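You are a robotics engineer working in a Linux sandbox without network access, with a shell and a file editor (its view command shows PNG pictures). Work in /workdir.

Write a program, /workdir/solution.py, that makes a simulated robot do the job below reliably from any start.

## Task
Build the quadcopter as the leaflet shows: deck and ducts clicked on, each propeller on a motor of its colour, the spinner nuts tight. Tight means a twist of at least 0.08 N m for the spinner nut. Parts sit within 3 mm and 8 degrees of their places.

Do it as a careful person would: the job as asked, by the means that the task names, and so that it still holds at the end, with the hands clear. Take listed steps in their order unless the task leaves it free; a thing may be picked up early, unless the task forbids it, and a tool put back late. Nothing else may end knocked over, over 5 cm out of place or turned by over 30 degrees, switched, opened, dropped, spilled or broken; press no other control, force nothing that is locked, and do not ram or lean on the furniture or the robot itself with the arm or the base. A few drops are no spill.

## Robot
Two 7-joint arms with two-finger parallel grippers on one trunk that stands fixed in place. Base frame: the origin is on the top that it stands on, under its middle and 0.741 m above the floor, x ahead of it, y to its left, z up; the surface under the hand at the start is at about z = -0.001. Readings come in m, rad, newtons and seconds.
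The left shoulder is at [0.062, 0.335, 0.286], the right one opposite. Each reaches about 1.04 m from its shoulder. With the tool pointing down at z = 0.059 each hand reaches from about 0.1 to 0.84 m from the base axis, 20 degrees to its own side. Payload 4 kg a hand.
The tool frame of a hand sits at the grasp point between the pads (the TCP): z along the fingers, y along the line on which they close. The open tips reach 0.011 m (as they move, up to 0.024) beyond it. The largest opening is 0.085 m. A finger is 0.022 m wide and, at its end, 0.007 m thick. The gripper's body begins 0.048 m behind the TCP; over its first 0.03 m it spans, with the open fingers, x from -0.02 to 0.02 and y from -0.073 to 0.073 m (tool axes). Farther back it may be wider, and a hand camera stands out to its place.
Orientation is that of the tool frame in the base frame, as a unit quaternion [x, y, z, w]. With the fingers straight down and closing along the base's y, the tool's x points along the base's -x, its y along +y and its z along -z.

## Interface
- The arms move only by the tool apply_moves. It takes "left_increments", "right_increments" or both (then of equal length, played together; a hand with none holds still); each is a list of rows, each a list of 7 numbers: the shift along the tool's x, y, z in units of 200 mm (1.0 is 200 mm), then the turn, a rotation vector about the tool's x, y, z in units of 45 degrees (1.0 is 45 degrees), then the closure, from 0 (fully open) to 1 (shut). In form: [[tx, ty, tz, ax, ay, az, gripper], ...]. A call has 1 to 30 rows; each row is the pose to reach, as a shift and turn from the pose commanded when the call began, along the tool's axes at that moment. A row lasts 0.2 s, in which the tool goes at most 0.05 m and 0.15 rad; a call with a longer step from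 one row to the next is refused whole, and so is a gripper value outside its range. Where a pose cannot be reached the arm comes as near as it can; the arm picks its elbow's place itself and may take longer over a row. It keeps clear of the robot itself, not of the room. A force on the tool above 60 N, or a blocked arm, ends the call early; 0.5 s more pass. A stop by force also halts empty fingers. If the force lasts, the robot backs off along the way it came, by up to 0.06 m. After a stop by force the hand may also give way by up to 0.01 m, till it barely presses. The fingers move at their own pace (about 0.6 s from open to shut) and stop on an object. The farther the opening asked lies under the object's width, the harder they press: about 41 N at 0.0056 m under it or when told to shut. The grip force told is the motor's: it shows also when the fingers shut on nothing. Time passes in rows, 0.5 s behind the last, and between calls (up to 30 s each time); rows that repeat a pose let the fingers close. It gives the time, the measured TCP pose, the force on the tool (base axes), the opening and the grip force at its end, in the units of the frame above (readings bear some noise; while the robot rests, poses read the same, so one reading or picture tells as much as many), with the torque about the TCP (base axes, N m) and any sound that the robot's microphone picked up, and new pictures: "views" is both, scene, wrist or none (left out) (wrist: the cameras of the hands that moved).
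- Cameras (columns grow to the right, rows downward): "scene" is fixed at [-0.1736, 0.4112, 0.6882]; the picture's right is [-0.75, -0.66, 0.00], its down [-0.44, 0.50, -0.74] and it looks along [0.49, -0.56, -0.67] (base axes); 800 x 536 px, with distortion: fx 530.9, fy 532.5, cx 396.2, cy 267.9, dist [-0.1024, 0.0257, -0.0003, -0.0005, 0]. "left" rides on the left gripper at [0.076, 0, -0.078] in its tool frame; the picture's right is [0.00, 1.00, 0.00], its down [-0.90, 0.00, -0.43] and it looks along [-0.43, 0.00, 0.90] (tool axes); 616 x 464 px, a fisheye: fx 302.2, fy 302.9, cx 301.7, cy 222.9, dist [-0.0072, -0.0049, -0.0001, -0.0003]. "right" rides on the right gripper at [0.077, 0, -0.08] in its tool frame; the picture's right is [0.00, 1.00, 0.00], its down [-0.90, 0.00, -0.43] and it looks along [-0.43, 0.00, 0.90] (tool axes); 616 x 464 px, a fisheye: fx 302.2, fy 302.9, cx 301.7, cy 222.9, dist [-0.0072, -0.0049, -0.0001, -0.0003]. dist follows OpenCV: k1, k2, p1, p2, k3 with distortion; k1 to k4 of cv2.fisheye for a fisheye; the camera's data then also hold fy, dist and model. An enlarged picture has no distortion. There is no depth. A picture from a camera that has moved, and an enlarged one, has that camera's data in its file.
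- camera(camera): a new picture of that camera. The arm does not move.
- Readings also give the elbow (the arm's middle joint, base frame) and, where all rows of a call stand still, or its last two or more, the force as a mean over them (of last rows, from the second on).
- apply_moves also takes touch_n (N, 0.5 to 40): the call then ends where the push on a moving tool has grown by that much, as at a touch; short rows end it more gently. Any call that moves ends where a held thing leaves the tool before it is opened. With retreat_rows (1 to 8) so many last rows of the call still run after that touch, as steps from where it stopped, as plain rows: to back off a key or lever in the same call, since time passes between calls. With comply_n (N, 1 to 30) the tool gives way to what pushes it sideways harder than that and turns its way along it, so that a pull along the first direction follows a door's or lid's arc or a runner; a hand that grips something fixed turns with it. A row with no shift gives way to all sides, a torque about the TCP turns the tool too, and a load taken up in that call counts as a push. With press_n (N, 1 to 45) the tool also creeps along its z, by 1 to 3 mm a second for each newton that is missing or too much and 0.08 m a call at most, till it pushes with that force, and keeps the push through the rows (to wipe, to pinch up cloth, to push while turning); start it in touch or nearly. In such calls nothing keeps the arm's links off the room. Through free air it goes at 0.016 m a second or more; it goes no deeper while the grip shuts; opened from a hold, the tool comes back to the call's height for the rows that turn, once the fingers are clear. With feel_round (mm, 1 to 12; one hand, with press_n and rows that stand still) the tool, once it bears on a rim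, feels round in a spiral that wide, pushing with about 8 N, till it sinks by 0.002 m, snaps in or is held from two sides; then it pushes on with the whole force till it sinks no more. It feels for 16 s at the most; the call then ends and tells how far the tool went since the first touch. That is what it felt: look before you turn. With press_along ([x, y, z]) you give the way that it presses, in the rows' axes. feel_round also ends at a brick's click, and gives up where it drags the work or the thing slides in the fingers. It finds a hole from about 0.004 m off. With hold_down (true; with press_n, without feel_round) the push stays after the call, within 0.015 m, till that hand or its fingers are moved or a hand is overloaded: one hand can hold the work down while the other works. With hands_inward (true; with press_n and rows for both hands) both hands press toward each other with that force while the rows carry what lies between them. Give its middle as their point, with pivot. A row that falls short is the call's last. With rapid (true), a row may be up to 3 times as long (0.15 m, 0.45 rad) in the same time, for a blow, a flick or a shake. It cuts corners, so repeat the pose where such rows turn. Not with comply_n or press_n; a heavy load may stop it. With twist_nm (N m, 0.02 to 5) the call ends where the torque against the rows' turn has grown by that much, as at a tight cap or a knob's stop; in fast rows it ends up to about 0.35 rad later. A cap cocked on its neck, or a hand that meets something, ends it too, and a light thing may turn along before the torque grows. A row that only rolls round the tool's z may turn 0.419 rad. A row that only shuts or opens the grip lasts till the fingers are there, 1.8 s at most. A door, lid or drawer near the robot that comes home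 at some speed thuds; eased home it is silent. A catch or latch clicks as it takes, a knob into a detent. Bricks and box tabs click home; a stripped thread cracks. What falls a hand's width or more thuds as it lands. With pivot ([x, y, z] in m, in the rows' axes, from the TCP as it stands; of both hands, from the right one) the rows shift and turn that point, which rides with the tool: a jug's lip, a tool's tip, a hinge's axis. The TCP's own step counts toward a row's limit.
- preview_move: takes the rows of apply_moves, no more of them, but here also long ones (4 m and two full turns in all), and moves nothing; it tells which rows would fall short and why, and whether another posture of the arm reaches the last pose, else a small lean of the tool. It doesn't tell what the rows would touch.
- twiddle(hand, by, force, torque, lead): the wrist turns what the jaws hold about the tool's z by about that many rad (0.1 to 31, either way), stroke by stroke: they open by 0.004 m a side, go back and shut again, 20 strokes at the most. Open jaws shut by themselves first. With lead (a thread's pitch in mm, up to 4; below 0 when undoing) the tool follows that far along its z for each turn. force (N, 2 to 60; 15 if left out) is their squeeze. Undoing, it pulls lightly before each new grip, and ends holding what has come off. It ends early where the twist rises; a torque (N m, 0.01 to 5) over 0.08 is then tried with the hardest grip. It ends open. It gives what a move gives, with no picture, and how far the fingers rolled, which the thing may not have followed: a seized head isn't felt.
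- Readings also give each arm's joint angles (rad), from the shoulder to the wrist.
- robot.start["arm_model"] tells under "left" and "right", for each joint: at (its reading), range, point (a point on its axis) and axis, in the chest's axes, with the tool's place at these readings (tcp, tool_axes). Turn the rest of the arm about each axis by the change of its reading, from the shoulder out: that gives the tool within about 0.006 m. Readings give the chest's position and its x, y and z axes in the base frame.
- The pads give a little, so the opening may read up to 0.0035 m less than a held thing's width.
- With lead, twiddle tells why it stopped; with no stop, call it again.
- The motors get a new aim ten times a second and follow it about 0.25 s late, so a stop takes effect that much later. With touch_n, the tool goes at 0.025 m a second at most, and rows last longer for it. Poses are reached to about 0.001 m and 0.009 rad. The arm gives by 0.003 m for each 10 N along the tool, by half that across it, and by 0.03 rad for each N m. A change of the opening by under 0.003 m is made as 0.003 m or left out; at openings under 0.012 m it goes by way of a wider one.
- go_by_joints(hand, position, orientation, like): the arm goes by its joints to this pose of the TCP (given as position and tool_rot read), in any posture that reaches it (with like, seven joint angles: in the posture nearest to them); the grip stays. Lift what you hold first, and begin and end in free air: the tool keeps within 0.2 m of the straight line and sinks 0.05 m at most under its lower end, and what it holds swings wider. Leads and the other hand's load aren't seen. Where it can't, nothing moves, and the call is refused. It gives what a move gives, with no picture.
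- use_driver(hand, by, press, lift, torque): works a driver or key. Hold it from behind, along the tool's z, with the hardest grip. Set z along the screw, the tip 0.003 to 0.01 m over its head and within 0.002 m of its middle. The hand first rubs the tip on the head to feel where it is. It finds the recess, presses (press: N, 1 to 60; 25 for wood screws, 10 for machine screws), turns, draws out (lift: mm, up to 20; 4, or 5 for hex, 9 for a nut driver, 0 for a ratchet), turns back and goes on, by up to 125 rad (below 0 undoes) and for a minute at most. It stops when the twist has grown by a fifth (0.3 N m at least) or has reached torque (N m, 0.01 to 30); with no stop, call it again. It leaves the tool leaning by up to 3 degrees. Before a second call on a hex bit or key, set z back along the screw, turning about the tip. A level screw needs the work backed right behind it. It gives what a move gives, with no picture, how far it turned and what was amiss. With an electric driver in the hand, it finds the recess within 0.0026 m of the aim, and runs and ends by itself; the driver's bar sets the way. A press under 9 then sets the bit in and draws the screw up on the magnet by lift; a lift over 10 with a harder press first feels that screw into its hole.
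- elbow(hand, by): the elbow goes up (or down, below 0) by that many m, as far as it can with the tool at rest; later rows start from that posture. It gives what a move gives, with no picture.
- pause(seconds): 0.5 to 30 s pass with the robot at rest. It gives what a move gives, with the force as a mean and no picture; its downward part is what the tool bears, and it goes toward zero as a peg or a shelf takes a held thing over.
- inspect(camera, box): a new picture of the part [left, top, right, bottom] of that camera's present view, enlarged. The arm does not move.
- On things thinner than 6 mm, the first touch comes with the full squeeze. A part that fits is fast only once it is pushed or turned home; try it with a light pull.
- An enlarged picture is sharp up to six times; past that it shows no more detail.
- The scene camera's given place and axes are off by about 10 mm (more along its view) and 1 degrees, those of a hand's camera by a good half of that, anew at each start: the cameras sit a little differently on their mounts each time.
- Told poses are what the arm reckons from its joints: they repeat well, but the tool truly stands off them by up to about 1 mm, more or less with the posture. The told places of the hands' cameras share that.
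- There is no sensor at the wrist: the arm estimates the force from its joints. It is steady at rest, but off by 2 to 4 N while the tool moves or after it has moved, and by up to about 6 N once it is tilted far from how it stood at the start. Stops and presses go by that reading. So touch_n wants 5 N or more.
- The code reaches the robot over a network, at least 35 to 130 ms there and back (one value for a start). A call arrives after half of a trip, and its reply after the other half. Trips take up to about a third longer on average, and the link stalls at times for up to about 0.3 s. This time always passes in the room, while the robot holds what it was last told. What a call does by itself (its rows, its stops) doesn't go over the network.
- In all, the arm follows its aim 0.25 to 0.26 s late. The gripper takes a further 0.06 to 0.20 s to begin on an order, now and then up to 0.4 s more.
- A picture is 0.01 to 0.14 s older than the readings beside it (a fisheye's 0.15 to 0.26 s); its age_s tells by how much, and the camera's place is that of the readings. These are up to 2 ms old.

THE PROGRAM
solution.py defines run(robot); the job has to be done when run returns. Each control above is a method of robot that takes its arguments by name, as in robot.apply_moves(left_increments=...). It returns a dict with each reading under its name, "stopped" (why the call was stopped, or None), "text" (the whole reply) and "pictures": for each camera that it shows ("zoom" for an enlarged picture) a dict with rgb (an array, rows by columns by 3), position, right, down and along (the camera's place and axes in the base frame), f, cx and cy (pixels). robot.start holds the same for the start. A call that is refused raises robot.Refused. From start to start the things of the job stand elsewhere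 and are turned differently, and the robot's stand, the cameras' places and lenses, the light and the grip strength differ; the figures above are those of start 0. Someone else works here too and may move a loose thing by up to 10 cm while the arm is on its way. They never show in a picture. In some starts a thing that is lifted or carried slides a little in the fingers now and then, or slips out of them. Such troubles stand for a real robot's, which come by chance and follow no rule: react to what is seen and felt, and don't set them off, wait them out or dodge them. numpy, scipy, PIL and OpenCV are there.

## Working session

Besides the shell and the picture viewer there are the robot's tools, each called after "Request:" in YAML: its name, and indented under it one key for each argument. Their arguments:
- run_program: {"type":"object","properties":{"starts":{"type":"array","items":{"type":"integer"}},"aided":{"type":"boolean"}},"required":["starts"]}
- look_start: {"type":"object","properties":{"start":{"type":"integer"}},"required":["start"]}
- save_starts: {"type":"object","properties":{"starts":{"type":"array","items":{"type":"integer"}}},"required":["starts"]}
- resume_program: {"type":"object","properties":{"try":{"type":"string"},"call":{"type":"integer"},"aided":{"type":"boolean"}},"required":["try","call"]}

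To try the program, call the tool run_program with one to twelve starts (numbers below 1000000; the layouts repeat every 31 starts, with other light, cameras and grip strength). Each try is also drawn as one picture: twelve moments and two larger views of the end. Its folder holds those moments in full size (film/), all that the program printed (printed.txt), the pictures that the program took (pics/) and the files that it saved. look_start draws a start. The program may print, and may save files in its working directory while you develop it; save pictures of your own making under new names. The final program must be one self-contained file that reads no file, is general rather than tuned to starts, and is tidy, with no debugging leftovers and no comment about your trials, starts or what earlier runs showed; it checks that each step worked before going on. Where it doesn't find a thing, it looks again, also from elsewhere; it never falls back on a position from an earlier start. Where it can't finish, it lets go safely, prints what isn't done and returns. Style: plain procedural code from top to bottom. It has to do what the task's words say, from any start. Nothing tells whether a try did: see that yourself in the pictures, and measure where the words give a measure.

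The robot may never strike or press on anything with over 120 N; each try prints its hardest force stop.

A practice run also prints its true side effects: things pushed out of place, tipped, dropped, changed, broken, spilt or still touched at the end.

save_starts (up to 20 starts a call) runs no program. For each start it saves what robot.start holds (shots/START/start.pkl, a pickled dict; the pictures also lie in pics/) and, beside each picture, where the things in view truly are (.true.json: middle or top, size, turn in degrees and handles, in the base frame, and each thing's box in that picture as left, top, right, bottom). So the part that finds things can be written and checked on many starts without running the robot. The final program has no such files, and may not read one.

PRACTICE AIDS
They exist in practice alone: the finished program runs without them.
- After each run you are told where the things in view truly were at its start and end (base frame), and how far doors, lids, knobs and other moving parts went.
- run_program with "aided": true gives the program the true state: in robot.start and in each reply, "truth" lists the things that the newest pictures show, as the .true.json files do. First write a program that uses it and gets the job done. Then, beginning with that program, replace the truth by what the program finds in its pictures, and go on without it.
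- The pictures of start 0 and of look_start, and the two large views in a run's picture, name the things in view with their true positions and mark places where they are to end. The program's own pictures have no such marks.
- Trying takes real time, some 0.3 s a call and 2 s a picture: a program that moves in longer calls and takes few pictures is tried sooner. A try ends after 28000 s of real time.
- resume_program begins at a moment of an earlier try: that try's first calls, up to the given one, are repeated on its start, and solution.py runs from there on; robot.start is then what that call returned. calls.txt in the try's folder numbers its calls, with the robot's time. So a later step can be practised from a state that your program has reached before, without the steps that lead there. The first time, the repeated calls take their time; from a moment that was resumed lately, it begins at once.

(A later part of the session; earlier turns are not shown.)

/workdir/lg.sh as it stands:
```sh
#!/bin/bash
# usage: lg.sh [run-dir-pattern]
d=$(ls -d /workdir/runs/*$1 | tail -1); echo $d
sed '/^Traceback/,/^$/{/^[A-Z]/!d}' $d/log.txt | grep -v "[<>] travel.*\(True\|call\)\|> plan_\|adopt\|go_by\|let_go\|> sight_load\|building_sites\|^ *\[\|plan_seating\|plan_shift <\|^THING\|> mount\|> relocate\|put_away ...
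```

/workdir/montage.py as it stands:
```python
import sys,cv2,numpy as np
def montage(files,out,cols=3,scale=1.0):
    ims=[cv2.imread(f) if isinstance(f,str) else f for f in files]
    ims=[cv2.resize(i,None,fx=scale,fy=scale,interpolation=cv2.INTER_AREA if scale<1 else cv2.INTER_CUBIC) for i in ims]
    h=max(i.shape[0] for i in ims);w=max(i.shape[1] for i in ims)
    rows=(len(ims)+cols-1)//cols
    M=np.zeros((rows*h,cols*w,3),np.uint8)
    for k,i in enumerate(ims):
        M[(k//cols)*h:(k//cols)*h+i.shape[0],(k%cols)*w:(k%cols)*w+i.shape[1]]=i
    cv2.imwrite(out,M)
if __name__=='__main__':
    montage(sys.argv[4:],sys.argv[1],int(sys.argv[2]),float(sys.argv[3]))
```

```bash
cd /workdir && cat src/g_survey.py
```

```text
# ---------------------------------------------------------------- mapping the table

def grown(mask, margin):
    """A mask of the map widened by so many mm, or narrowed if they are below zero."""
    if margin < 0:
        return ~grown(~mask, -margin)
    return cv2.distanceTransform((~mask).astype(np.uint8), cv2.DIST_L2, 5) <= margin / CELL + 0.01


def without_specks(mask, least):
    _, labels, stats, _ = cv2.connectedComponentsWithStats(mask.astype(np.uint8))
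    return mask & (stats[labels, cv2.CC_STAT_AREA] >= least)


def unhidden(hand, camera, points, joints):
    """Which points a hand's camera sees past its fingers, the mast and the arms, whose postures are given."""
    eye, pixels = camera["pose"][:3, 3], project(camera, points)
    seen = in_picture(camera, pixels, 3) & (np.linalg.norm(pixels - [camera["cx"], camera["cy"]], axis=1) < camera["f"])
    seen[seen] = ~hidden(points[seen], eye, [*camera["bodies"], world["fixtures"][0]])
    for arm in HANDS:
        centres, radii = arm_balls(arm, joints[arm], 85)
        large = radii > (40 if arm == hand else 8)
        offsets = centres[0, large] - eye
        along = unit(points[seen] - eye) @ offsets.T
        seen[seen] = ~((along > 0) & ((offsets ** 2).sum(1) - along ** 2 < (radii[large] + 3) ** 2)).any(1)
    return seen


def chart(view):
    """Lays a wide picture out on the map: which cells it shows, and which of them are bare wood."""
    arm = world["arms"][view["hand"]]
    view.update(pose=view["told"] @ arm["error"], table=arm["table"], doubt=0 if arm["calibrated"] else 12)
    cells, eye = CELLS + arm["table"] * Z, view["pose"][:3, 3]
    distance = np.linalg.norm(cells - eye, axis=2)
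    seen = distance < min(1.6 * eye[2], 570)
    seen[seen] = unhidden(view["hand"], view, cells[seen], view["joints"])
    light = view["rgb"].max(2)
    even = np.abs(np.log((light + 12.0) / (cv2.medianBlur(light, 11) + 12.0))) < 0.3
    strange = without_specks(~((colour_mask(view, "wood") > 0) & even), 16)
    view.update(pixels=project(view, cells).astype(np.float32), seen=seen, explained=view.get("explained", False) & seen,
                weight=(grown(seen, -12 - view["doubt"]) * (400 / distance) ** 6).astype(np.float32))
    view["bare"] = seen & (sample(cv2.blur(strange.astype(np.float32), (3, 3)), view["pixels"]) < 0.2)


def shadow_of(view, model, pose):
    """The cells that a body covers in a wide picture."""
    eye, mask = view["pose"][:3, 3], np.zeros(CELLS.shape[:2], np.uint8)
    ring = np.array([(np.cos(a), np.sin(a), 0) for a in (np.arange(16) + 0.5) * PI / 8])
    for at, hx, hy, corner, z0, z1, _ in model["solids"]:
        rim = np.sign(ring) * [hx, hy, 0] + corner * ring
        rays = apply(pose @ inverse(at), np.vstack([rim + z0 * Z, rim + z1 * Z])) - eye
        if rays[:, 2].max() < -20:
            cells = (eye + rays * (view["table"] - eye[2]) / rays[:, 2:] - CELLS[0, 0]) / CELL
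            cv2.fillConvexPoly(mask, cv2.convexHull(np.round(cells[:, 1::-1]).astype(np.int32)), 1)
    return mask > 0


def covered_cells(view):
    """The cells that the known parts cover in a wide picture."""
    mask = np.zeros_like(view["seen"])
    for thing in things_of(None, "loose", "seated"):
        mask |= shadow_of(view, KINDS[thing["kind"]]["model"], thing["pose"])
    return mask


def room_axes(rim):
    """The directions of the walls, from the cells where the bare top ends."""
    def sharpness(yaw):
        counts = [np.histogram(values, 800, (-1200, 1200))[0] for values in (rim @ turn(Z * yaw)[:3, :2]).T]
        return (ndimage.gaussian_filter1d(np.array(counts, float), 1.5) ** 2).sum()

    return turn(Z * max(np.arange(-25, 25, 0.25) * DEG, key=sharpness))[:3, :3]


def extremes(pick, lanes, values, mask, default):
    """For each lane of the map, the least or greatest value among its cells in the mask."""
    result = np.full(lanes.max() + 1, float(default))
    pick.at(result, lanes[mask], values[mask])
    return result


def draw_map():
    """Works out the walls, the leaflets and the clutter from all wide pictures; what was not seen counts as taken."""
    views, footprints = world["views"], np.zeros(CELLS.shape[:2], bool)
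    doubt = max(view["doubt"] for view in views)
    for view in views:
        known = [covered_cells(view)] + [shadow_of(view, model, pose) for model, pose in world["fixtures"][1:]]
        view["explained"] |= grown(np.any(known, axis=0), 12 + view["doubt"]) & view["seen"]
    for thing in things_of(None, "loose", "seated"):
        footprints |= shadow_of({"pose": shift(0, 0, 1e5), "table": 0}, KINDS[thing["kind"]]["model"], thing["pose"])
    seen, bare = (np.any([view[key] for view in views], axis=0) for key in ("seen", "bare"))
    safe = sum(view["weight"] * (grown(view["bare"] | view["explained"], -6 - view["doubt"]) - 0.5) for view in views) > 0
    top = ndimage.binary_fill_holes(without_specks(grown(grown(bare | footprints, -8), 8), 1200))
    axes = room_axes(CELLS[top & grown(seen & ~top, CELL)])
    depth, side = np.moveaxis(CELLS @ axes[:, :2], 2, 0)
    rows, columns = (np.round((values - values.min()) / CELL).astype(int) for values in (depth, side))
    front, back = np.sort(depth[top])[[25, -25]]
    right = np.percentile(extremes(np.minimum, rows, side, top, 1e4)[np.unique(rows[top])], 25)
    right = min(right, shoulder_of("right") @ axes[:, 1] - 100)
    farthest = ndimage.grey_closing(extremes(np.maximum, columns, depth, top, front), 31)
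    first_gap = extremes(np.minimum, columns, depth, ~top & (depth > back - LEAFLET), 1e4)
    open_top = depth < ndimage.grey_closing(np.minimum(first_gap, back), 15)[columns]
    safe |= (depth > back - LEAFLET) & grown(bare | np.any([view["explained"] for view in views], axis=0), -6)
    stand = distance_to(*world["fixtures"][0], CELLS.reshape(-1, 3)).reshape(seen.shape) < 22
    clutter = grown(open_top & (depth > front) & (side > right), -20 - doubt) & ~safe & ~stand
    clutter &= grown(seen, -32) | (CELLS[..., 0] > 150)
    clutter &= grown(without_specks(clutter, 70), 80)
    leaflets = ~open_top & (side > right + 70) & (depth < back - 45)
    if world["slot"] is not None:
        leaflets = (leaflets | ndimage.shift(leaflets, SLIDE / CELL * axes[:2, 1], order=0)) & (side > world["slot"])
    world["room"] = {"axes": axes, "front": front, "right": right, "back": back,
                     "inside": (depth > front) & (depth < farthest[columns]) & (side > right),
                     "leaflets": ndimage.distance_transform_edt(~leaflets, (0.87 * CELL, CELL)),
                     "clutter": CELL * ndimage.distance_transform_edt(~clutter)}


# ---------------------------------------------------------------- finding the parts

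def candidates(view, name):
    """The places where a wide picture shows something of such a part's size and colour, the nearest first.

    An upright nut mirrors the wood and shows only as a speck, which counts where it has wood all round.
    """
    facts, eye, known = KINDS[name], view["pose"][:3, 3], grown(covered_cells(view), 4)
    unknown = grown(view["seen"], -8) & world["room"]["inside"] & ~known & ~world["foreign"]
    coloured, wood = (np.any([sample(colour_mask(view, colour), view["pixels"]) > 127 for colour in colours], axis=0)
                      for colours in (facts["colours"], ["wood"]))
    level, spots = apply(facts["rests"][0], facts["height"] / 2 * Z)[2], []
    for mask, smoothing in ((~view["bare"], CELL), (coloured, 0 if facts["model"]["mirror"] else CELL)):
        solid = grown(grown(ndimage.binary_fill_holes(mask & unknown), -smoothing), smoothing)
        count, labels, stats, centres = cv2.connectedComponentsWithStats(solid.astype(np.uint8))
        for k in range(1, count):
            spot, area = CELLS[0, 0] + np.r_[CELL * centres[k, ::-1], view["table"]], stats[k, cv2.CC_STAT_AREA] * CELL ** 2
            spot += (eye - spot) * level / (eye - spot)[2]
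            if facts["area"][0] < area < facts["area"][1] and all(np.linalg.norm(spot - other) > 12 for other in spots):
                patch = labels == k
                ring = grown(patch, 14) & ~grown(patch, 4)
                apart = view["bare"][ring].mean() > 0.4 and area > 150 or (wood | known)[ring].mean() > 0.9
                if apart and coloured[patch].mean() > 0.1:
                    spots.append(spot)
    return sorted(spots, key=lambda spot: np.linalg.norm(spot - eye))


def askew_rests(facts):
    """The ways in which a part may lie against or on top of others."""
    ways = [turn(Z * yaw)[:3, 0] for yaw in np.arange(0, 2 * PI / facts["symmetry"], PI / 4)]
    level = [(HERE, z) for z in (0, 10, 20, 32)]
    tilted = [(turn(way * tilt * DEG), z) for way in ways for tilt, z in ((18, 0), (18, 14), (18, 30), (36, 0), (36, 16), (54, 3))]
    return [shift(0, 0, z) @ lying(facts, rest @ tilt) for rest in facts["rests"] if rest[2, 3] != PEG
            for tilt, z in level + (tilted if abs(rest[2, 2]) > 0.9 else [])]


def is_taken(name, place):
    return any(np.linalg.norm(middle_of(twin) - place) < 12 for twin in things_of(name, "loose", "seated"))


def recognise(view, thing, spot, reach=8, askew=False):
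    """Tells from an enlarged picture whether the part lies at a spot, and if so notes its pose."""
    name, arm = thing["kind"], world["arms"][view["hand"]]
    facts, model, eye = KINDS[name], model_of(name), view["pose"][:3, 3]
    step, starts, others = np.clip(facts["radius"] / 16, 1.2, 4), [], neighbours(thing, spot)
    tumbled = arm["calibrated"] and (name == "nut" or has_fallen(name, spot))
    rests = askew_rests(facts) if askew else facts["rests"] if tumbled else facts["rests"][:1]
    for group in np.array_split(rests, min(len(rests), 8)):
        guesses = []
        for rest in group:
            middle = apply(rest, facts["height"] / 2 * Z)
            centre = spot + (eye - spot) * (arm["table"] + middle[2] - spot[2]) / (eye - spot)[2]
            period = 2 * PI / (facts["symmetry"] if abs(rest[2, 2]) > 0.99 else 1)
            guesses += [shift(*centre) @ turn(Z * yaw) @ shift(*-middle) @ rest for yaw in np.arange(0, period, 1.8 * step / facts["radius"])]
        starts += search(model, guesses, view, 0.2 * facts["radius"] + reach, step, others=() if askew else others,
                         taken=[twin["pose"][:3, 3] for twin in things_of(name, "loose", "seated")])
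    spread = (8, 8, 8, 12, 12, 8) if askew else (4, 4, 0.2, 0.1, 0.1, 8) if arm["calibrated"] else (8, 8, 6, 0.7, 0.7, 8)
    found = best_fit(model, starts, [view], spread, others=others, reaches=(step + 1,) * (1 + 2 * askew) + (1.5, 0.9, 0.55, 0.35))
    if has_fallen(name, spot):
        found = loosened(name, found, view, others)
    expected = any(twin["pose"] is not None and np.linalg.norm(middle_of(twin) - spot) < 10 for twin in things_of(name, "lost"))
    if not agrees(found, 0.55 + 0.1 * askew + (0.5 if expected else 1.2) / facts["radius"]) or found["colours"] < 0.35 + 0.2 * askew:
        return False
    if is_taken(name, middle_of(thing, found["pose"])):
        return False
    thing.update(state="loose", view=view, faint=found["edges"] < 0.62 + 2.8 / facts["radius"] and np.linalg.norm(eye - spot) > 280)
    move_thing(thing, found["pose"])
    return True


def still_there(hand, thing, reach):
    """Measures a loose part. If it is not as it was noted, looks whether it has rolled or tipped over close by."""
    if sight(hand, thing, reach):
        return True
    thing["state"] = "lost"
    recognise(close_up(hand, middle_of(thing), 1.2 * KINDS[thing["kind"]]["radius"] + 30), thing, middle_of(thing), 25)
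    return False


def envelope(name):
    model, size = new_model(), KINDS[name]["radius"] + 3
    add_solid(model, HERE, 2 * size, 2 * size, size, -3, KINDS[name]["height"] + 3)
    return finished(model)


def wide_view(hand):
    view = new_view(hand)
    balance(hand, view)
    view.update(cast=world["arms"][hand]["cast"], joints={arm: joints_of(arm) for arm in HANDS})
    view["bodies"] += [(envelope(thing["kind"]), thing["pose"]) for thing in things_of(None, "held")]
    chart(view)
    world["views"].append(view)
    del world["views"][20:-16]
    return view


def take_stock(hand):
    """Takes a wide picture, adds it to the map and looks in it for the parts that are missing."""
    view = wide_view(hand)
    draw_map()
    for name in KINDS:
        for spot in candidates(view, name)[:8] if things_of(name, "lost") else ():
            known = on_map(covered_cells(view).astype(float), spot[None])[0] > 0.5
            if things_of(name, "lost") and not known:
                recognise(close_up(hand, spot, 1.2 * KINDS[name]["radius"] + 8), things_of(name, "lost")[0], spot)
    draw_map()


def look_at(spot, distance, twist=0.0):
    """Points a hand's camera at a spot on the table and takes stock from there; twist varies the side it looks from.

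    Returns the hand that looked, if any.
    """
    loaded = [hand for hand in HANDS if world["arms"][hand]["load"]]
    around = spot + np.array([(x, y, 0) for x in (-70, 0, 70) for y in (-70, 0, 70)])
    stands = []
    for hand, yaw, tilt in itertools.product(loaded or HANDS, range(-135, 136, 45), (0, 15, -15, 30, -30, 42, -42)):
        bearing = np.arctan2(*(spot - shoulder_of(hand))[1::-1])
        cost = abs(tilt) / 15 + abs(yaw * DEG - twist) / 2 + 1.5 * world["arms"][hand]["parked"]
        cost -= 3 * world["arms"][hand]["calibrated"]
        stands.append((cost, hand, shift(*spot) @ pointing(bearing + yaw * DEG, tilt * DEG) @ shift(0, 0, -distance)))
    tries = 0
    for _, hand, stand in sorted(stands, key=lambda entry: entry[0]):
        joints = {hand: clear_posture(hand, [stand], 85, world["arms"][hand]["load"], berth=20 if world["arms"][hand]["calibrated"] else 35),
                  other_hand(hand): world["arms"][other_hand(hand)]["home"]}
        if joints[hand] is None or unhidden(hand, {**camera_at(hand, stand), "bodies": []}, around, joints).mean() < 0.5:
            continue
        if park(other_hand(hand)) and travel(hand, stand):
            if not loaded:
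                set_opening(hand, 85.5)
            take_stock(hand)
            return hand
        tries += 1
        if tries == 3:
            break
    return None


def place_of(thing):
    return np.r_[middle_of(thing)[:2], world["table"]]


def confirm():
    """Takes a closer look at the parts that were recognised only faintly, from afar."""
    for thing in things_of(None) * 3 if any(arm["calibrated"] for arm in world["arms"].values()) else ():
        if thing["faint"] and thing["state"] == "loose":
            place, thing["state"] = place_of(thing), "lost"
            if not (look_at(place, 130) or look_at(place, 220)):
                thing["state"] = "loose"
            for twin in things_of(thing["kind"], "loose"):
                twin["faint"] &= np.linalg.norm(place_of(twin) - place) > 10


def sweep(twist, whole):
    """Looks over the table from the wall on the right leftward: all of it, or only till nothing is missing."""
    visited = []
    confirm()
    while whole or things_of(None, "lost"):
        room = world["room"]
        depths = room["front"] + 150, max(room["back"] - LEAFLET, room["front"] + 480)
        spots = [room["axes"] @ [depth, room["right"] + 110 + 220 * k, world["table"]] for k in range(4) for depth in depths[::(-1) ** k]]
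        spots = [spot for spot in spots if all(np.linalg.norm(spot - before) > 110 for before in visited)]
        if not spots:
            break
        visited.append(spots[0])
        look_at(spots[0], 310, twist)
        confirm()


def look_round(thing):
    """Looks for a part round the place where it was, from several sides; one that has fallen may lie askew."""
    name = thing["kind"]
    for distance in (230, 310, 150):
        hand = thing["state"] == "lost" and thing["pose"] is not None and look_at(place_of(thing), distance, world["dice"].uniform(-2.3, 2.3))
        if not hand or thing["state"] != "lost":
            continue
        if name == "frame":
            recognise(close_up(hand, middle_of(thing), 210), thing, middle_of(thing), 95)
        elif not is_taken(name, middle_of(thing)) and thing["pose"][2, 3] > world["table"] + 9 and sight(hand, thing, 3):
            thing["state"] = "loose"
        elif has_fallen(name, place_of(thing)) and distance < 300:
            spot = place_of(thing) + 20 * Z
            recognise(close_up(hand, spot, KINDS[name]["radius"] + 65), thing, spot, 50, askew=True)
            thing["faint"] = False


def find_lost():
    """Looks for the parts that are not where they were: first round there, then all over the table."""
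    for thing in things_of(None, "lost"):
        look_round(thing)
    sweep(world["dice"].uniform(-2.3, 2.3), False)


def reconsider(hand):
    """Reads a camera's earlier pictures again, once its mount is known."""
    for thing in things_of(None, "loose"):
        view = thing["view"]
        if view["hand"] == hand:
            middle = apply(inverse(view["pose"]), middle_of(thing))
            view["pose"], thing["state"] = view["told"] @ world["arms"][hand]["error"], "lost"
            recognise(view, thing, apply(view["pose"], middle))
    for view in world["views"]:
        chart(view)
    draw_map()


def add_holder():
    """Notes the wooden board with pegs that the propellers come on."""
    pegs = np.array([thing["pose"][:3, 3] for name in ("orange", "green") for thing in things_of(name, "loose")
                     if thing["pose"][2, 3] > world["table"] + 8])
    if len(pegs) > 1:
        along = np.linalg.svd(pegs - pegs.mean(0))[2][0]
        pose = shift(*pegs.mean(0)[:2], world["table"]) @ turn(Z * np.arctan2(along[1], along[0]))
        model = new_model()
        add_solid(model, HERE, 2 * np.abs(apply(inverse(pose), pegs)[:, 0]).max() + 42, 88, 0, 0, 8)
        for x, y, _ in apply(inverse(pose), pegs):
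            add_solid(model, shift(x, y), 6, 6, 3, 8, 28)
        world["fixtures"].append((finished(model), pose))


def survey():
    """Maps the table, beginning high over its middle, finds the parts and calibrates the cameras on a duct."""
    for hand in HANDS:
        balance(hand, world["robot"].start["pictures"][hand])
        glide(hand, shift(0, 0, max(0, 320 - tool_pose(hand)[2, 3])) @ tool_pose(hand))
    park("left")
    for yaw in (60, 0, -70):
        if travel("right", shift(*shoulder_of("right")[:2]) @ shift(260, 270, 610) @ pointing(yaw * DEG, 22 * DEG) @ shift(0, 0, 310)):
            wide_view("right")
    if not world["views"]:
        return
    draw_map()
    sweep(0.0, True)
    for hand in ("right", "left") * 2:
        ducts = things_of("duct", "loose")
        places = np.array([middle_of(duct) for duct in ducts]).reshape(-1, 3)
        reach = np.linalg.norm((places - shoulder_of(hand))[:, :2], axis=1)
        for k in np.argsort(0.3 * np.abs(reach - 430) - np.minimum(room_distance(places), 220)):
            if not world["arms"][hand]["calibrated"] and calibrate(hand, ducts[k]):
                reconsider(hand)
        sweep(1.2, False)
    add_holder()
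    draw_map()
    if not things_of(None, "lost"):
        leftmost = max(middle_of(thing)[1] for thing in things_of(None))
        world["foreign"] = grown(world["room"]["clutter"] == 0, 8) | (CELLS[..., 1] > max(leftmost, 200) + 250)
```

```bash
cd /workdir && python3 montage.py tmp/m1.png 3 0.8 runs/033_start36/lost_camera.jpg runs/033_start39/lost_board.jpg runs/033_start46/lost_battery.jpg
```

```text
(no output)
```

View /workdir/tmp/m1.png

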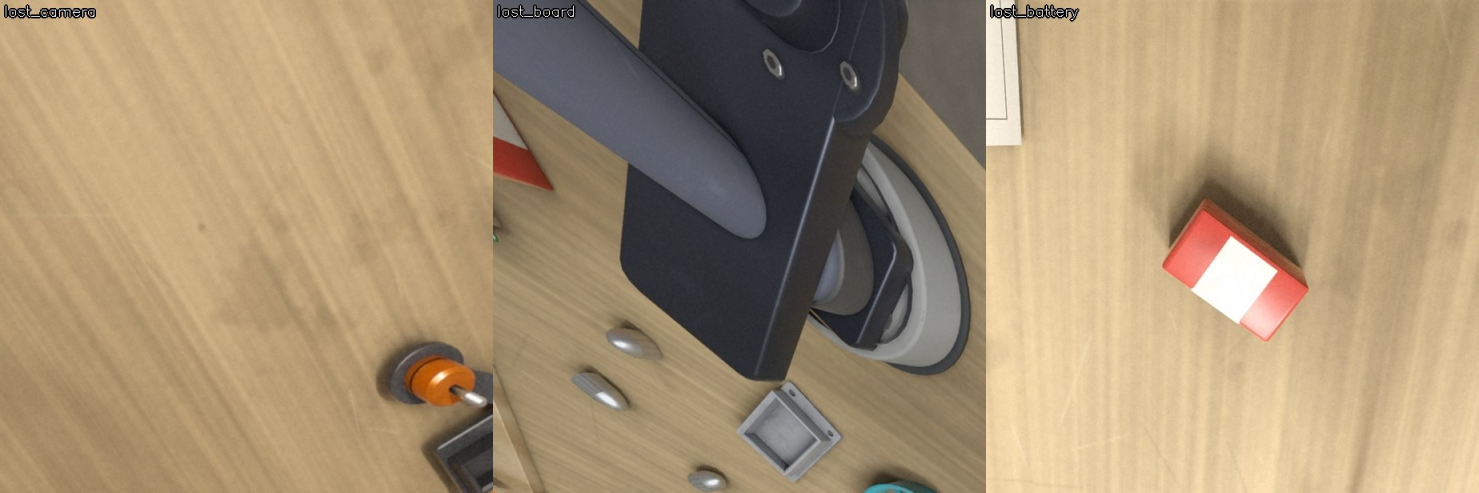

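```bash
cd /workdir && bash lg.sh 033_start46 | awk '/STAGED DROP battery/{p=1} /GIVEN UP battery/{p=0} p' | cut -c1-210 | head -120
```

```text
 STAGED DROP battery [422.79 -41.54 85.07] yaw 95.4 tilt 1.1 frame [376.17 18.41 -5.78] yaw -90.4 tilt 0.1
 < insert False (5.4s)
< mount False (16.9s)
==== ADVANCE ['battery'] call 265
> find_lost [call 265 t 511.0]
 > look_round <battery lost [422.69 -41.54 84.97] yaw 95.4 tilt 1.1> [call 265 t 511.0]
 > look_at [422.44 -41.67 -6.05] 230 -1.9115747039629325 [call 265 t 511.0]
 fit 98 battery e0.36 c0.45 NO [422.38 -45.69 86.26] yaw 90.7 tilt 0.8 moved [-0.32 -0.52 1.29]
 fit 99 battery e0.87 c0.75 ok [413.59 -21.72 24.86] yaw -84.0 tilt 177.1 moved [1.34 0.1 2.78]
 recognise right battery [422.44 -41.67 13.95] {'askew': True} True 108.9s
 > sweep 0.6017083361407143 False [call 270 t 516.1]
< plan_shift None (0.3s)
< plan_shift None (0.3s)
 > take_hold <battery loose [413.59 -21.72 24.86] yaw -84.0 tilt 177.1> <plan right w52 o68.0 cost 3.38 hold [0. 0. 5.69] yaw 180.0 tilt 0.0 target [415. 230. 22.05] yaw -114.0 tilt 180.0> [call 270 t 516.1]
 fit 100 battery e0.73 c0.96 ok [414.93 -26.24 33.86] yaw -85.5 tilt 177.6 moved [-0.79 -3.8 -4.46]
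 fit 101 battery e0.71 c0.96 ok [415.04 -26.25 34.29] yaw -85.6 tilt 177.5 moved [ 0.11 -0.01 0.43]
 #277 {'touch_n': 7} pos [415.1 -26.5 28.4] F [-0.1, 0.1, 0.5] open 0.068 0.0 []
 < take_hold True (35.7s)
 > lift right [call 278 t 569.0]
 < lift True (3.0s)
 > set_down right [415. 230. 22.05] yaw -114.0 tilt 180.0 [call 279 t 572.2]
 fit 102 battery e0.71 c1.00 ok [414.94 229.93 57.56] yaw -112.9 tilt 178.6 moved [-0.05 0.17 -0.18]
 < sight_load True held [ 0.62 -0.11 -5.39] yaw 179.3 tilt 1.2 (1.1s)
 #284 {'touch_n': 8} pos [414.5 229.4 22.6] F [-0.7, 0.1, 0.5] open 0.0525 47.3 []
 #285 {'touch_n': 7} pos [415. 229.9 17.3] F [0.4, 0.8, 0.6] open 0.0525 48.2 []
 fit 103 battery e0.54 c1.00 ok [415.15 230.2 22.24] yaw -114.0 tilt 180.0 moved [0.15 0.2 0.16]
 < set_down True (14.5s)
< relocate True (53.2s)
==== ADVANCE ['battery'] call 288
 > take_hold <battery loose [415.15 230.2 22.24] yaw -114.0 tilt 180.0> <plan left w52 o68.0 cost 11.32 hold [-5.25 0. 3.29] yaw 180.0 tilt 30.0 target [410.57 216.72 9. ] yaw 71.5 tilt 90.0> [call 288 t 586.0]
 fit 104 battery e0.49 c1.00 NO [414.93 230.09 22.51] yaw -112.6 tilt 180.0 moved [-0.22 -0.11 0.49]
 fit 105 battery e0.00 c0.91 NO [414.28 228.73 -5.63] yaw 67.6 tilt 0.0 moved [-0.64 -0.94 0.44]
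 recognise left battery [415.15 230.2 8.24] False 0.9s
 < take_hold False (6.9s)
< relocate False (6.9s)
==== ADVANCE ['battery'] call 293
> find_lost [call 293 t 594.4]
 > look_round <battery lost [415.15 230.2 22.24] yaw -114.0 tilt 180.0> [call 293 t 594.4]
 > look_at [415.15 230.2 -6.05] 230 -1.152896936805299 [call 293 t 594.4]
 fit 106 battery e0.00 c0.83 NO [416.21 232.34 -6.08] yaw 66.5 tilt 0.1 moved [ 0.67 0.09 -0.01]
 recognise left battery [415.55 232.25 7.93] False 0.8s
 fit 107 battery e0.56 c0.83 ok [416.2 232.36 22.1 ] yaw -113.6 tilt 179.9 moved [ 1.05 -0.24 0.07]
 > sweep -0.6276918358125128 False [call 298 t 601.0]
< plan_shift None (0.2s)
< plan_shift None (0.2s)
< plan_shift None (1.0s)
> make_room [{'kind': 'battery', 'pose': array([[ -0.4 , -0.92, -0. , 416.2 ],
 > clear_away <duct loose [298.99 228.28 -6.13] yaw 4.1 tilt 0.0> [call 298 t 601.0]
 > take_hold <duct loose [298.99 228.28 -6.13] yaw 4.1 tilt 0.0> <plan right w4 o20.0 cost 0.87 hold [ 39.12 -10.48 30.65] yaw 75.0 tilt 180.0 target [190. 245. -6.05] yaw 4.1 tilt 0.0> [call 298 t 601.0]
 SWING left delta [-0.47 -0.26 0.05 -0.09 -0.02 0.36 -0.83] max 0.83 time 13.0 joint err 0.125 pose err [0.45 0.01]
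 fit 108 duct e0.81 c0.97 ok [300.92 229.59 -6.18] yaw 4.0 tilt 0.1 moved [ 1.93 1.31 -0.16]
 fit 109 duct e0.80 c0.94 ok [301.03 229.48 -5.9 ] yaw 4.1 tilt 0.1 moved [ 0.12 -0.1 0.11]
 #307 {'touch_n': 7} pos [340.8 221.8 24.3] F [-0.8, 0.7, 1.0] open 0.0199 0.1 []
 < take_hold True (13.3s)
 > lift right [call 308 t 626.4]
 < lift True (3.0s)
 > set_down right [190. 245. -6.05] yaw 4.1 tilt 0.0 [call 309 t 629.5]
 fit 110 duct e0.78 c0.95 ok [188.98 243.74 29.63] yaw 5.5 tilt 0.4 moved [-0.78 -0.65 -0.07]
 < sight_load True held [ -0.74 -41.15 30.39] yaw 73.8 tilt 179.8 (0.8s)
 #315 {'touch_n': 8} pos [230.5 236.6 30.7] F [-0.5, 0.6, 0.0] open 0.0044 44.3 []
 #316 {'touch_n': 7} pos [230.5 237.1 24.7] F [0.0, 0.9, 0.0] open 0.0044 44.5 []
 fit 111 duct e0.78 c0.95 ok [190.06 245.06 -6.12] yaw 4.1 tilt 0.1 moved [ 0.06 0.06 -0.1 ]
 < set_down True (11.8s)
 < relocate True (28.2s)
 < clear_away True (47.9s)
< make_room True (47.9s)
==== ADVANCE ['battery'] call 319
< plan_shift None (0.1s)
< plan_shift None (0.0s)
< plan_shift None (0.3s)
> make_room [{'kind': 'battery', 'pose': array([[ -0.4 , -0.92, -0. , 416.2 ],
< make_room False (0.0s)
==== ADVANCE ['battery'] call 319
> find_lost [call 319 t 642.1]
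 > look_round <battery lost [416.2 232.36 22.1 ] yaw -113.6 tilt 179.9> [call 319 t 642.1]
 > look_at [416.2 232.34 -6.05] 230 2.1760435665249602 [call 319 t 642.1]
 fit 112 battery e0.00 c1.00 NO [415.78 232.27 -6.02] yaw 66.2 tilt 0.0 moved [-0.62 -0.12 -0.01]
 recognise right battery [416.4 230.52 7.98] False 0.4s
 fit 113 battery e0.53 c1.00 ok [415.88 232.28 22.17] yaw -113.8 tilt 180.0 moved [-0.32 -0.08 0.09]
 > sweep -1.1924562805160501 False [call 325 t 654.1]
< plan_shift None (0.1s)
< plan_shift None (0.1s)
< plan_shift None (0.7s)
> make_room [{'kind': 'battery', 'pose': array([[ -0.4 , -0.92, -0. , 415.88],
< make_room False (0.0s)
==== ADVANCE ['battery'] call 325
> find_lost [call 325 t 654.1]
 > look_round <battery lost [415.88 232.28 22.17] yaw -113.8 tilt 180.0> [call 325 t 654.1]
 > look_at [415.87 232.27 -6.05] 230 -0.1563159067368325 [call 325 t 654.1]
 fit 114 battery e0.00 c1.00 NO [414.82 230.12 -6.03] yaw 66.6 tilt 0.0 moved [ 0.64 -0.84 -0.01]
 recognise right battery [414.18 230.95 7.98] False 0.8s
 fit 115 battery e0.50 c1.00 NO [415.48 231.75 22.14] yaw -113.6 tilt 180.0 moved [-0.4 -0.53 0.06]
 > look_at [415.87 232.27 -6.05] 310 0.22754402518520633 [call 331 t 667.1]
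 fit 116 battery e0.00 c0.89 NO [415.56 231.8 -6.04] yaw 66.1 tilt 0.0 moved [ 0.15 -0.1 -0.02]
 recognise right battery [415.41 231.9 7.98] False 0.2s
 fit 117 battery e0.60 c0.89 ok [415.55 231.67 22.03] yaw -113.9 tilt 180.0 moved [-0.33 -0.6 -0.05]
 > sweep -0.04683296084994426 False [call 336 t 672.0]
< plan_shift None (0.0s)
< plan_shift None (0.1s)
< plan_shift None (0.3s)
> make_room [{'kind': 'battery', 'pose': array([[ -0.41, -0.91, 0. , 415.55],
< make_room False (0.0s)
==== ADVANCE ['battery'] call 336
> find_lost [call 336 t 672.0]
 > look_round <battery lost [415.55 231.67 22.03] yaw -113.9 tilt 180.0> [call 336 t 672.0]
 > look_at [415.55 231.67 -6.05] 230 0.2513329676586271 [call 336 t 672.0]
 fit 118 battery e0.00 c1.00 NO [415.05 230.09 -6.04] yaw 66.7 tilt 0.0 moved [ 0.84 -0.79 -0.02]
 recognise right battery [414.21 230.89 7.98] False 0.3s
 fit 119 battery e0.50 c1.00 NO [415.69 231.64 22.15] yaw -113.6 tilt 180.0 moved [ 0.14 -0.03 0.06]
 > look_at [415.55 231.67 -6.05] 310 2.2929730038098164 [call 341 t 677.5]
 fit 120 battery e0.00 c1.00 NO [416.35 232.83 -5.97] yaw 66.1 tilt 0.0 moved [0.46 1.38 0.05]
 recognise right battery [417.77 231.45 7.98] False 0.4s
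 fit 121 battery e0.51 c1.00 NO [416.28 232.63 22.14] yaw -113.2 tilt 180.0 moved [0.73 0.96 0.06]
 > look_at [415.55 231.67 -6.05] 150 -2.1922785852871387 [call 347 t 690.9]
 fit 122 battery e0.00 c0.83 NO [414.46 232.59 -6.03] yaw 65.9 tilt 0.0 moved [ 0.29 0.38 -0.01]
 recognise right battery [412.29 234.08 7.98] False 0.6s
 fit 123 battery e0.67 c0.77 ok [414.65 231.5 22.07] yaw -116.5 tilt 180.0 moved [ 0.3 -0.18 -0.01]
 > sweep 1.9411704445844284 False [call 353 t 704.5]
< plan_shift None (0.2s)
< plan_shift None (0.2s)
```

```bash
cd /workdir && cat src/d_vision.py
```

```text
# ---------------------------------------------------------------- pictures

def project(view, points):
    local = (points - view["pose"][:3, 3]) @ view["pose"][:3, :3]
    x, y, z = local[..., 0], local[..., 1], local[..., 2]
    if view.get("model") == "fisheye":
        r = np.hypot(x, y) + 1e-9
        theta = np.arctan2(r, z)
        scale = theta * np.polyval([*view["dist"][::-1], 1], np.minimum(theta, 1.5) ** 2) / r
    else:
        scale = 1 / np.maximum(z, 1e-3)
    return np.stack([view["cx"] + view["f"] * x * scale, view["cy"] + view.get("fy", view["f"]) * y * scale], -1)


def in_picture(view, pixels, margin=0):
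    rows, columns = view["rgb"].shape[:2]
    return ((pixels >= margin) & (pixels <= np.array([columns, rows]) - 1 - margin)).all(-1)


def sample(image, pixels):
    """The image at a two-dimensional array of pixels."""
    return cv2.remap(image, np.clip(pixels, -9, 9999).astype(np.float32), None, cv2.INTER_LINEAR,
                     borderMode=cv2.BORDER_REPLICATE)


def edge_offsets(view, points, normals, reach):
    """How far along its normal each contour sample finds an edge, and how clear that edge is (0 to 1)."""
    rays = points - view["pose"][:3, 3]
    pixel = np.median(np.linalg.norm(rays, axis=1)) / view["f"]
    step = max(0.7 * pixel, reach / 12)
    count = int(np.ceil(reach / step)) + 3
    offsets = np.arange(-count, count + 1) * step
    image = cv2.GaussianBlur(view["rgb"].astype(np.float32), (0, 0), max(0.8, 0.7 * step / pixel))
    line = points[:, None] + offsets[None, :, None] * normals[:, None]
    along = np.cross(normals, unit(rays))[:, None]
    profile = sum(sample(image, project(view, line + k * along)) for k in (-0.3, 0, 0.3)) / 3 + 14
    change = (profile[:, 2:] - profile[:, :-2]) / ndimage.uniform_filter1d(profile, 15, axis=1)[:, 1:-1]
    light = change.mean(2, keepdims=True)
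    strength = np.sqrt(light[..., 0] ** 2 + 3 * ((change - light) ** 2).sum(2))
    before, middle, after, offsets = strength[:, :-2], strength[:, 1:-1], strength[:, 2:], offsets[2:-2]
    clear = middle ** 2 / (middle ** 2 + 0.06 ** 2) * (middle > before) * (middle >= after)
    best = np.arange(len(points)), (clear * np.sqrt(middle) * np.exp(-(offsets / reach) ** 2)).argmax(1)
    fine = 0.5 * (before - after)[best] / np.minimum((before + after - 2 * middle)[best], -1e-6)
    return offsets[best[1]] + step * np.clip(fine, -0.5, 0.5), clear[best]


def chroma(rgb):
    level = np.log(cv2.GaussianBlur(rgb.astype(np.float32), (0, 0), 0.9) + 4)
    return level[..., [0, 2]] - level[..., [1]]


def colour_mask(view, colour):
    if "masks" not in view:
        a, b = np.moveaxis(chroma(view["rgb"]) - np.float32(view["cast"]), 2, 0)
        hue, depth = (np.degrees(np.arctan2(-b, a)) + 60) % 360 - 60, np.hypot(a, b)
        warm, stray = 0.45 * a - 0.89 * b, np.abs(0.89 * a + 0.45 * b)
        lit = cv2.blur(view["rgb"].max(2), (3, 3)) > 16
        masks = {name: lit & (hue > low) & (hue < high) & (depth > least) for name, (low, high, least) in HUES.items()}
        masks["grey"] = (warm < 0.26) & (depth < 0.33)
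        masks["wood"] = lit & (warm > 0.29) & (warm < 0.85) & (stray < 0.14)
        view["masks"] = {name: mask.astype(np.uint8) * 255 for name, mask in masks.items()}
    return view["masks"][colour]


def visible_patches(model, pose, view, others=()):
    """The places where a part should show its colour; a mirror shows that of the table where it looks down."""
    eye = view["pose"][:3, 3]
    points, normals = apply(pose, model["patches"][:, :3]), model["patches"][:, 3:6] @ pose[:3, :3].T
    rays = unit(eye - points)
    facing = (rays * normals).sum(1)
    seen = (facing > 0.35) & (normals[:, 2] > -0.2) & in_picture(view, project(view, points))
    if model["mirror"]:
        seen &= 2 * facing * normals[:, 2] - rays[:, 2] > 0.3
    seen[seen] = ~hidden((points + 0.5 * normals)[seen], eye, [(model, pose), *others, *view["bodies"]])
    return points[seen], model["patches"][seen, 6].astype(int)


def colour_match(view, points, colours):
    """The share of the patches that show their colour; points holds one row of places for each trial."""
    total = np.zeros(len(points))
    for index in set(colours):
        total += sample(colour_mask(view, COLOURS[index]), project(view, points[:, colours == index])).sum(1) / 255
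    return total / max(len(colours), 1)


def label_seen(model, pose, view, others):
    """1 if the place of a part's label is in view and shows print, -1 if it is blank, and 0 if it is out of sight."""
    if model["label"] is None:
        return 0
    eye, points = view["pose"][:3, 3], apply(pose, model["label"])
    seen = in_picture(view, project(view, points)).ravel() & ~hidden(points.reshape(-1, 3), eye, [*others, *view["bodies"]])
    if unit(eye - points.mean((0, 1))) @ pose[:3, 2] < 0.3 or seen.mean() < 0.8:
        return 0
    light = sample(view["rgb"], project(view, points)).max(2) + 4.0
    return 1 if np.percentile((light / ndimage.grey_closing(light, 7)).ravel()[seen], 10) < 0.8 else -1


def edge_directions(view, blur):
    """A picture of the edges' doubled direction, widened by blur pixels so that near misses still score."""
    level = cv2.GaussianBlur(np.log(view["rgb"].astype(np.float32) + 14), (0, 0), blur)
    light = level.mean(2, keepdims=True)
    level = 0.58 * light + 1.7 * (level - light)
    gx, gy = (cv2.Sobel(level, -1, *order) * (2.5 * blur / 8) for order in ((1, 0), (0, 1)))
    xx, yy, xy = (gx * gx).sum(2), (gy * gy).sum(2), (gx * gy).sum(2)
    peak = cv2.dilate(xx + yy, np.ones((2 * int(2 * blur) + 1,) * 2, np.uint8))
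    return (np.stack([xx - yy, 2 * xy], -1) / (np.sqrt(peak * (xx + yy)) + 0.12 ** 2)[..., None]).astype(np.float32)


def search(model, guesses, view, reach, step, axes=(X, Y), others=(), keep=3, taken=()):
    """Slides each guess over a grid along two axes and returns the poses that suit the picture best.

    Poses that would cover one of the taken places in the picture are left out.
    """
    pixel = np.linalg.norm(guesses[0][:3, 3] - view["pose"][:3, 3]) / view["f"]
    directions = edge_directions(view, max(1.0, 0.55 * step / pixel))
    ticks = np.arange(-np.ceil(reach / step), np.ceil(reach / step) + 1) * step
    grid = np.array([a * axes[0] + b * axes[1] for a in ticks for b in ticks if np.hypot(a, b) <= reach + step])[:, None]
    found = []
    for guess in guesses:
        points, normals = contours(model, guess, view, others)
        if len(points) < 12:
            continue
        stride = len(points) // 160 + 1
        points, normals = points[::stride], normals[::stride]
        nx, ny = unit(project(view, points + normals) - project(view, points)).T
        seen = sample(directions, project(view, points + grid))
        score = np.maximum(seen[..., 0] * (nx * nx - ny * ny) + seen[..., 1] * 2 * nx * ny, 0).mean(1)
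        patches, colours = visible_patches(model, guess, view, others)
        score += 0.6 * colour_match(view, patches + grid, colours)
        for place in taken:
            score[np.linalg.norm(project(view, guess[:3, 3] + grid[:, 0]) - project(view, place), axis=1) * pixel < 7] = 0
        found.append((score.max(), shift(*grid[score.argmax(), 0]) @ guess))
    best = []
    for _, pose in sorted(found, key=lambda entry: -entry[0]):
        if all(gap(pose, other)[0] > 4 or gap(pose, other)[1] > 20 * DEG for other in best):
            best.append(pose)
        if len(best) == keep:
            break
    return best


def fit(model, pose, views, spread, axes=HERE, others=(), reaches=(1.5, 0.9, 0.55, 0.35)):
    """Draws the model onto the edges in the views. Spread is how far (mm, then degrees) it is expected to move.

    Returns the pose, the shares of the edges and of the colours that agree, and what the pictures alone tell.
    """
    first = pose
    basis = np.kron(np.eye(2), axes[:3, :3])
    prior = basis @ np.diag((np.array(spread) * [1, 1, 1, DEG, DEG, DEG]) ** -2.0) @ basis.T
    for reach in reaches:
        rows, offsets, clear, scales = [], [], [], []
        for view in views:
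            points, normals = contours(model, pose, view, others)
            if len(points) >= 12:
                pixel = np.median(np.linalg.norm(points - view["pose"][:3, 3], axis=1)) / view["f"]
                offset, clarity = edge_offsets(view, points, normals, max(reach, 2.2 * pixel))
                rows.append(np.hstack([normals, np.cross(points - pose[:3, 3], normals)]))
                offsets.append(offset)
                clear.append(clarity)
                scales.append(np.full(len(points), max(reach, 2.2 * pixel)))
        if not rows:
            return {"pose": first, "edges": 0.0, "colours": 0.0, "score": 0.0, "certainty": np.zeros((6, 6))}
        rows, offsets, clear, scales = np.vstack(rows), np.hstack(offsets), np.hstack(clear), np.hstack(scales)
        back = np.r_[first[:3, 3] - pose[:3, 3], rotvec_of(first @ inverse(pose))]
        motion = np.zeros(6)
        for softness in (1, 0.7, 0.5, 0.4, 0.4, 0.4):
            weights = clear / (1 + ((offsets - rows @ motion) / (softness * scales)) ** 2) ** 2 / (0.12 + 0.25 * scales) ** 2
            certainty = rows.T @ (rows * weights[:, None])
            motion = np.linalg.solve(certainty + prior, rows.T @ (weights * offsets) + prior @ back)
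        pose = nudged(pose, motion)
    edges = np.mean((clear > 0.3) * np.exp(-((offsets - rows @ motion) / (0.8 * scales)) ** 2))
    patches = [(view, *visible_patches(model, pose, view, others)) for view in views]
    agreeing = sum(len(colours) * colour_match(view, points[None], colours)[0] for view, points, colours in patches)
    colours = agreeing / max(1, sum(len(entry[2]) for entry in patches))
    label = label_seen(model, pose, views[0], others)
    return {"pose": pose, "edges": edges * (label >= 0), "colours": colours, "certainty": certainty,
            "score": (edges * min(1.0, 0.3 + colours) + 0.15 * label) * (label >= 0)}


def best_fit(model, poses, views, spread, **more):
    fits = [fit(model, pose, views, spread, **more) for pose in poses]
    return max(fits, key=lambda result: result["score"], default={"score": 0.0, "edges": 0.0, "colours": 0.0})
```

```bash
cd /workdir && sed -n 1,130p src/c_parts.py; python3 montage.py tmp/m1.png 3 0.8 runs/033_start46/f103.jpg runs/033_start46/f104.jpg runs/033_start46/f115.jpg
```

```text
# ---------------------------------------------------------------- the kit

HUES = {"red": (-15, 30, 0.55), "orange": (38, 70, 0.9), "yellow": (72, 98, 0.85), "green": (108, 140, 0.6),
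        "board": (128, 168, 0.28), "teal": (166, 205, 0.3), "blue": (208, 265, 0.3)}
COLOURS = [*HUES, "grey", "wood"]
WOOD = np.array([0.19, -0.38])
HERE = np.eye(4)
MOTORS = [(68, 50, "orange"), (-68, 50, "green"), (-68, -50, "orange"), (68, -50, "green")]


def frame_model():
    model = new_model()
    add_prism(model, shift(0, -4), 44, 124, 3, 9, 12, "grey", fillet=1.0, pitch=5)
    for x, y, colour in MOTORS:
        at, i, j = shift(x, y), np.sign(x), np.sign(y)
        add_round(model, at, 34, 9, 12, fillet=1.0, pitch=5)
        add_prism(model, at @ turn(Z * np.arctan2(32 * j, 50 * i)) @ shift(-35), 50, 14.8, 0, 9, 12, fillet=1.0, pitch=5)
        add_round(model, at, 21.9, 12, 24.8, colour)
        add_solid(model, at, 18.4, 18.4, 9.2, 24.8, 27.1)
        add_loop(model, at, 18.5, 18.5, 9.25, 27.1)
        for point in outline(12, 12, 6, 3)[0]:
            add_patch(model, at, point + 27.1 * Z, Z, colour)
        add_solid(model, at, 4.6, 4.6, 2.3, 27.1, 42.3)
        add_loop(model, at, 4.8, 4.8, 2.4, 43.0, fillet=1.4)
        for z in (37, 38, 39, 40, 41):
            add_limb(model, at, z * Z, 2.45)
        add_round(model, shift(15 * i, 4 + 34 * j), 6.3, 12, 37.9, "blue")
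        add_round(model, shift(15 * i, 4 + 34 * j), 3.8, 37.9, 42.7)
        add_round(model, shift(15.25 * i, 4 + 15.25 * j), 6.2, 12, 15.6, "red")
        add_round(model, shift(15.25 * i, 4 + 15.25 * j), 2.8, 15.6, 22.7)
    add_tray(model, shift(0, -52), 20, 17, 12, 12, 19.7)
    return finished(model)


def add_tray(model, at, sx, sy, base, floor, top):
    """Four walls with a lead-in round a pocket of sx by sy."""
    add_solid(model, at, sx + 6.2, sy + 6.2, 0, base - 1, floor)
    add_solid(model, at, sx + 6.2, sy + 6.2, 0, floor, top - 1.25, 3.1)
    add_solid(model, at, sx + 6.2, sy + 6.2, 0, floor, top, 1.5)
    add_loop(model, at, sx + 6.2, sy + 6.2, 0, top)
    add_loop(model, at, sx + 6.2, sy + 6.2, 0, base + 0.3, -1)
    add_loop(model, at, sx, sy, 0, top - 1.25, 1, -1)
    add_loop(model, at, sx, sy, 0, floor + 0.3, -1, -1)


def camera_model():
    model = new_model()
    add_prism(model, HERE, 18.9, 16, 1, 0, 28, "yellow", fillet=1.0, pitch=1.5)
    add_round(model, shift(0, 0, 19) @ turn(X * PI / 2), 13.3, 8, 19, "grey", pitch=2)
    return finished(model)


def board_model():
    model = new_model()
    add_prism(model, HERE, 38, 38, 3.2, 0, 1.9, "board", pitch=2)
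    add_solid(model, HERE, 21.5, 22, 0, 1.9, 6.7)
    add_loop(model, HERE, 21.8, 22, 0, 2.2, -1)
    for i, j in itertools.product((-1, 1), repeat=2):
        add_hole(model, shift(15.25 * i, 15.25 * j), 3.8, 1.9)
        for z in (4, 6, 8, 10, 12):
            add_limb(model, HERE, [10.3 * i, 10.6 * j, z], 0.45)
    for x in (-10, -6, -2, 2, 6, 10):
        add_solid(model, shift(x), 1.4, 22, 0, 6.7, 14.1)
        add_loop(model, shift(x), 1.4, 22, 0, 14.1, pitch=4.5)
        add_patch(model, shift(x), 14.1 * Z, Z, "grey")
        for y in (-7, 0, 7):
            add_patch(model, HERE, [x, y, 0], -Z, "board")
    return finished(model)


def deck_model():
    model = new_model()
    add_prism(model, HERE, 42.1, 80.1, 3.3, 0, 2.5, "grey")
    add_tray(model, HERE, 31, 53, 2.5, 2.5, 13.75)
    for i, j in itertools.product((-1, 1), repeat=2):
        add_hole(model, shift(15 * i, 34 * j), 4.6, 2.5)
    for point in outline(34, 56, 0, 6)[0]:
        add_patch(model, HERE, point + 13.75 * Z, Z, "grey")
        add_patch(model, HERE, point, -Z, "grey")
    return finished(model)


def battery_model():
    model = new_model()
    add_prism(model, HERE, 30.1, 52, 1.75, 0, 28, fillet=1.75)
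    for j in (-1, 1):
        for x in range(-12, 13, 3):
            add_edge(model, HERE, np.array([x, 11.7 * j, 28.1]), Z, j * Y)
        for a, y in itertools.product((-9, 0, 9), (15, 22)):
            add_patch(model, HERE, [a, j * y, 28], Z, "red")
            add_patch(model, HERE, [a, j * y, 0], -Z, "red")
            add_patch(model, HERE, [a, j * 26, y - 4], j * Y, "red")
            for i in (-1, 1):
                add_patch(model, HERE, [15 * i, j * y, 14 + a], i * X, "red")
        for a in (-9, 0, 9):
            add_patch(model, HERE, [a, 9 * j, 28], Z, "grey")
            add_patch(model, HERE, [15 * j, a, 20], j * X, "grey")
            add_patch(model, HERE, [a, 6 * j, 0], -Z, "grey")
    return finished({**model, "label": np.mgrid[-11:11.1:0.5, -8:8.1:0.5, 28:29].T[0]})


def duct_model():
    model = new_model()
    add_solid(model, HERE, 84, 84, 42, 0, 12, 1.9)
    add_solid(model, HERE, 85, 85, 42.5, 12, 22, 1.2)
    add_solid(model, HERE, 87, 87, 43.5, 22, 26.5, 1.2)
    add_loop(model, HERE, 88, 88, 44, 26.9, pitch=3.5)
    add_loop(model, HERE, 80, 80, 40, 0, -1, -1, pitch=3.5)
    add_loop(model, HERE, 84, 84, 42, 0, -1, pitch=3.5)
    add_round(model, HERE, 30, 0, 6.6, "teal", wall=3.65, pitch=2)
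    for point, normal in zip(*outline(86, 86, 43, 10)):
        add_patch(model, HERE, point + 26.9 * Z, Z, "teal")
        add_patch(model, HERE, point - 2 * normal, -Z, "teal")
        add_patch(model, HERE, point + 14 * Z - 2 * normal, -normal, "teal")
    for k in range(4):
        add_prism(model, turn(Z * k * PI / 2) @ shift(27.5), 26, 6, 0, 0.2, 3.4, "teal", pitch=3)
    return finished(model)


def propeller_model(colour, twist):
    model = new_model()
    add_round(model, HERE, 13.95, 0, 8.3, colour, pitch=1.2)
    add_loop(model, HERE, 5.1, 5.1, 2.55, 8.3, 1, -1, pitch=1)
    for k in range(2):
        at = turn(Z * k * PI) @ shift(21.3, 0, 4.1) @ turn(X * twist)
        add_solid(model, at, 33, 10, 5, -0.5, 0)
        for a in np.arange(-130, 131, 10) * DEG:
            add_edge(model, at, np.array([17 * np.cos(a), 6.75 * np.sin(a), 0]), Z,
                     unit(np.array([6.75 * np.cos(a), 17 * np.sin(a), 0])))
```

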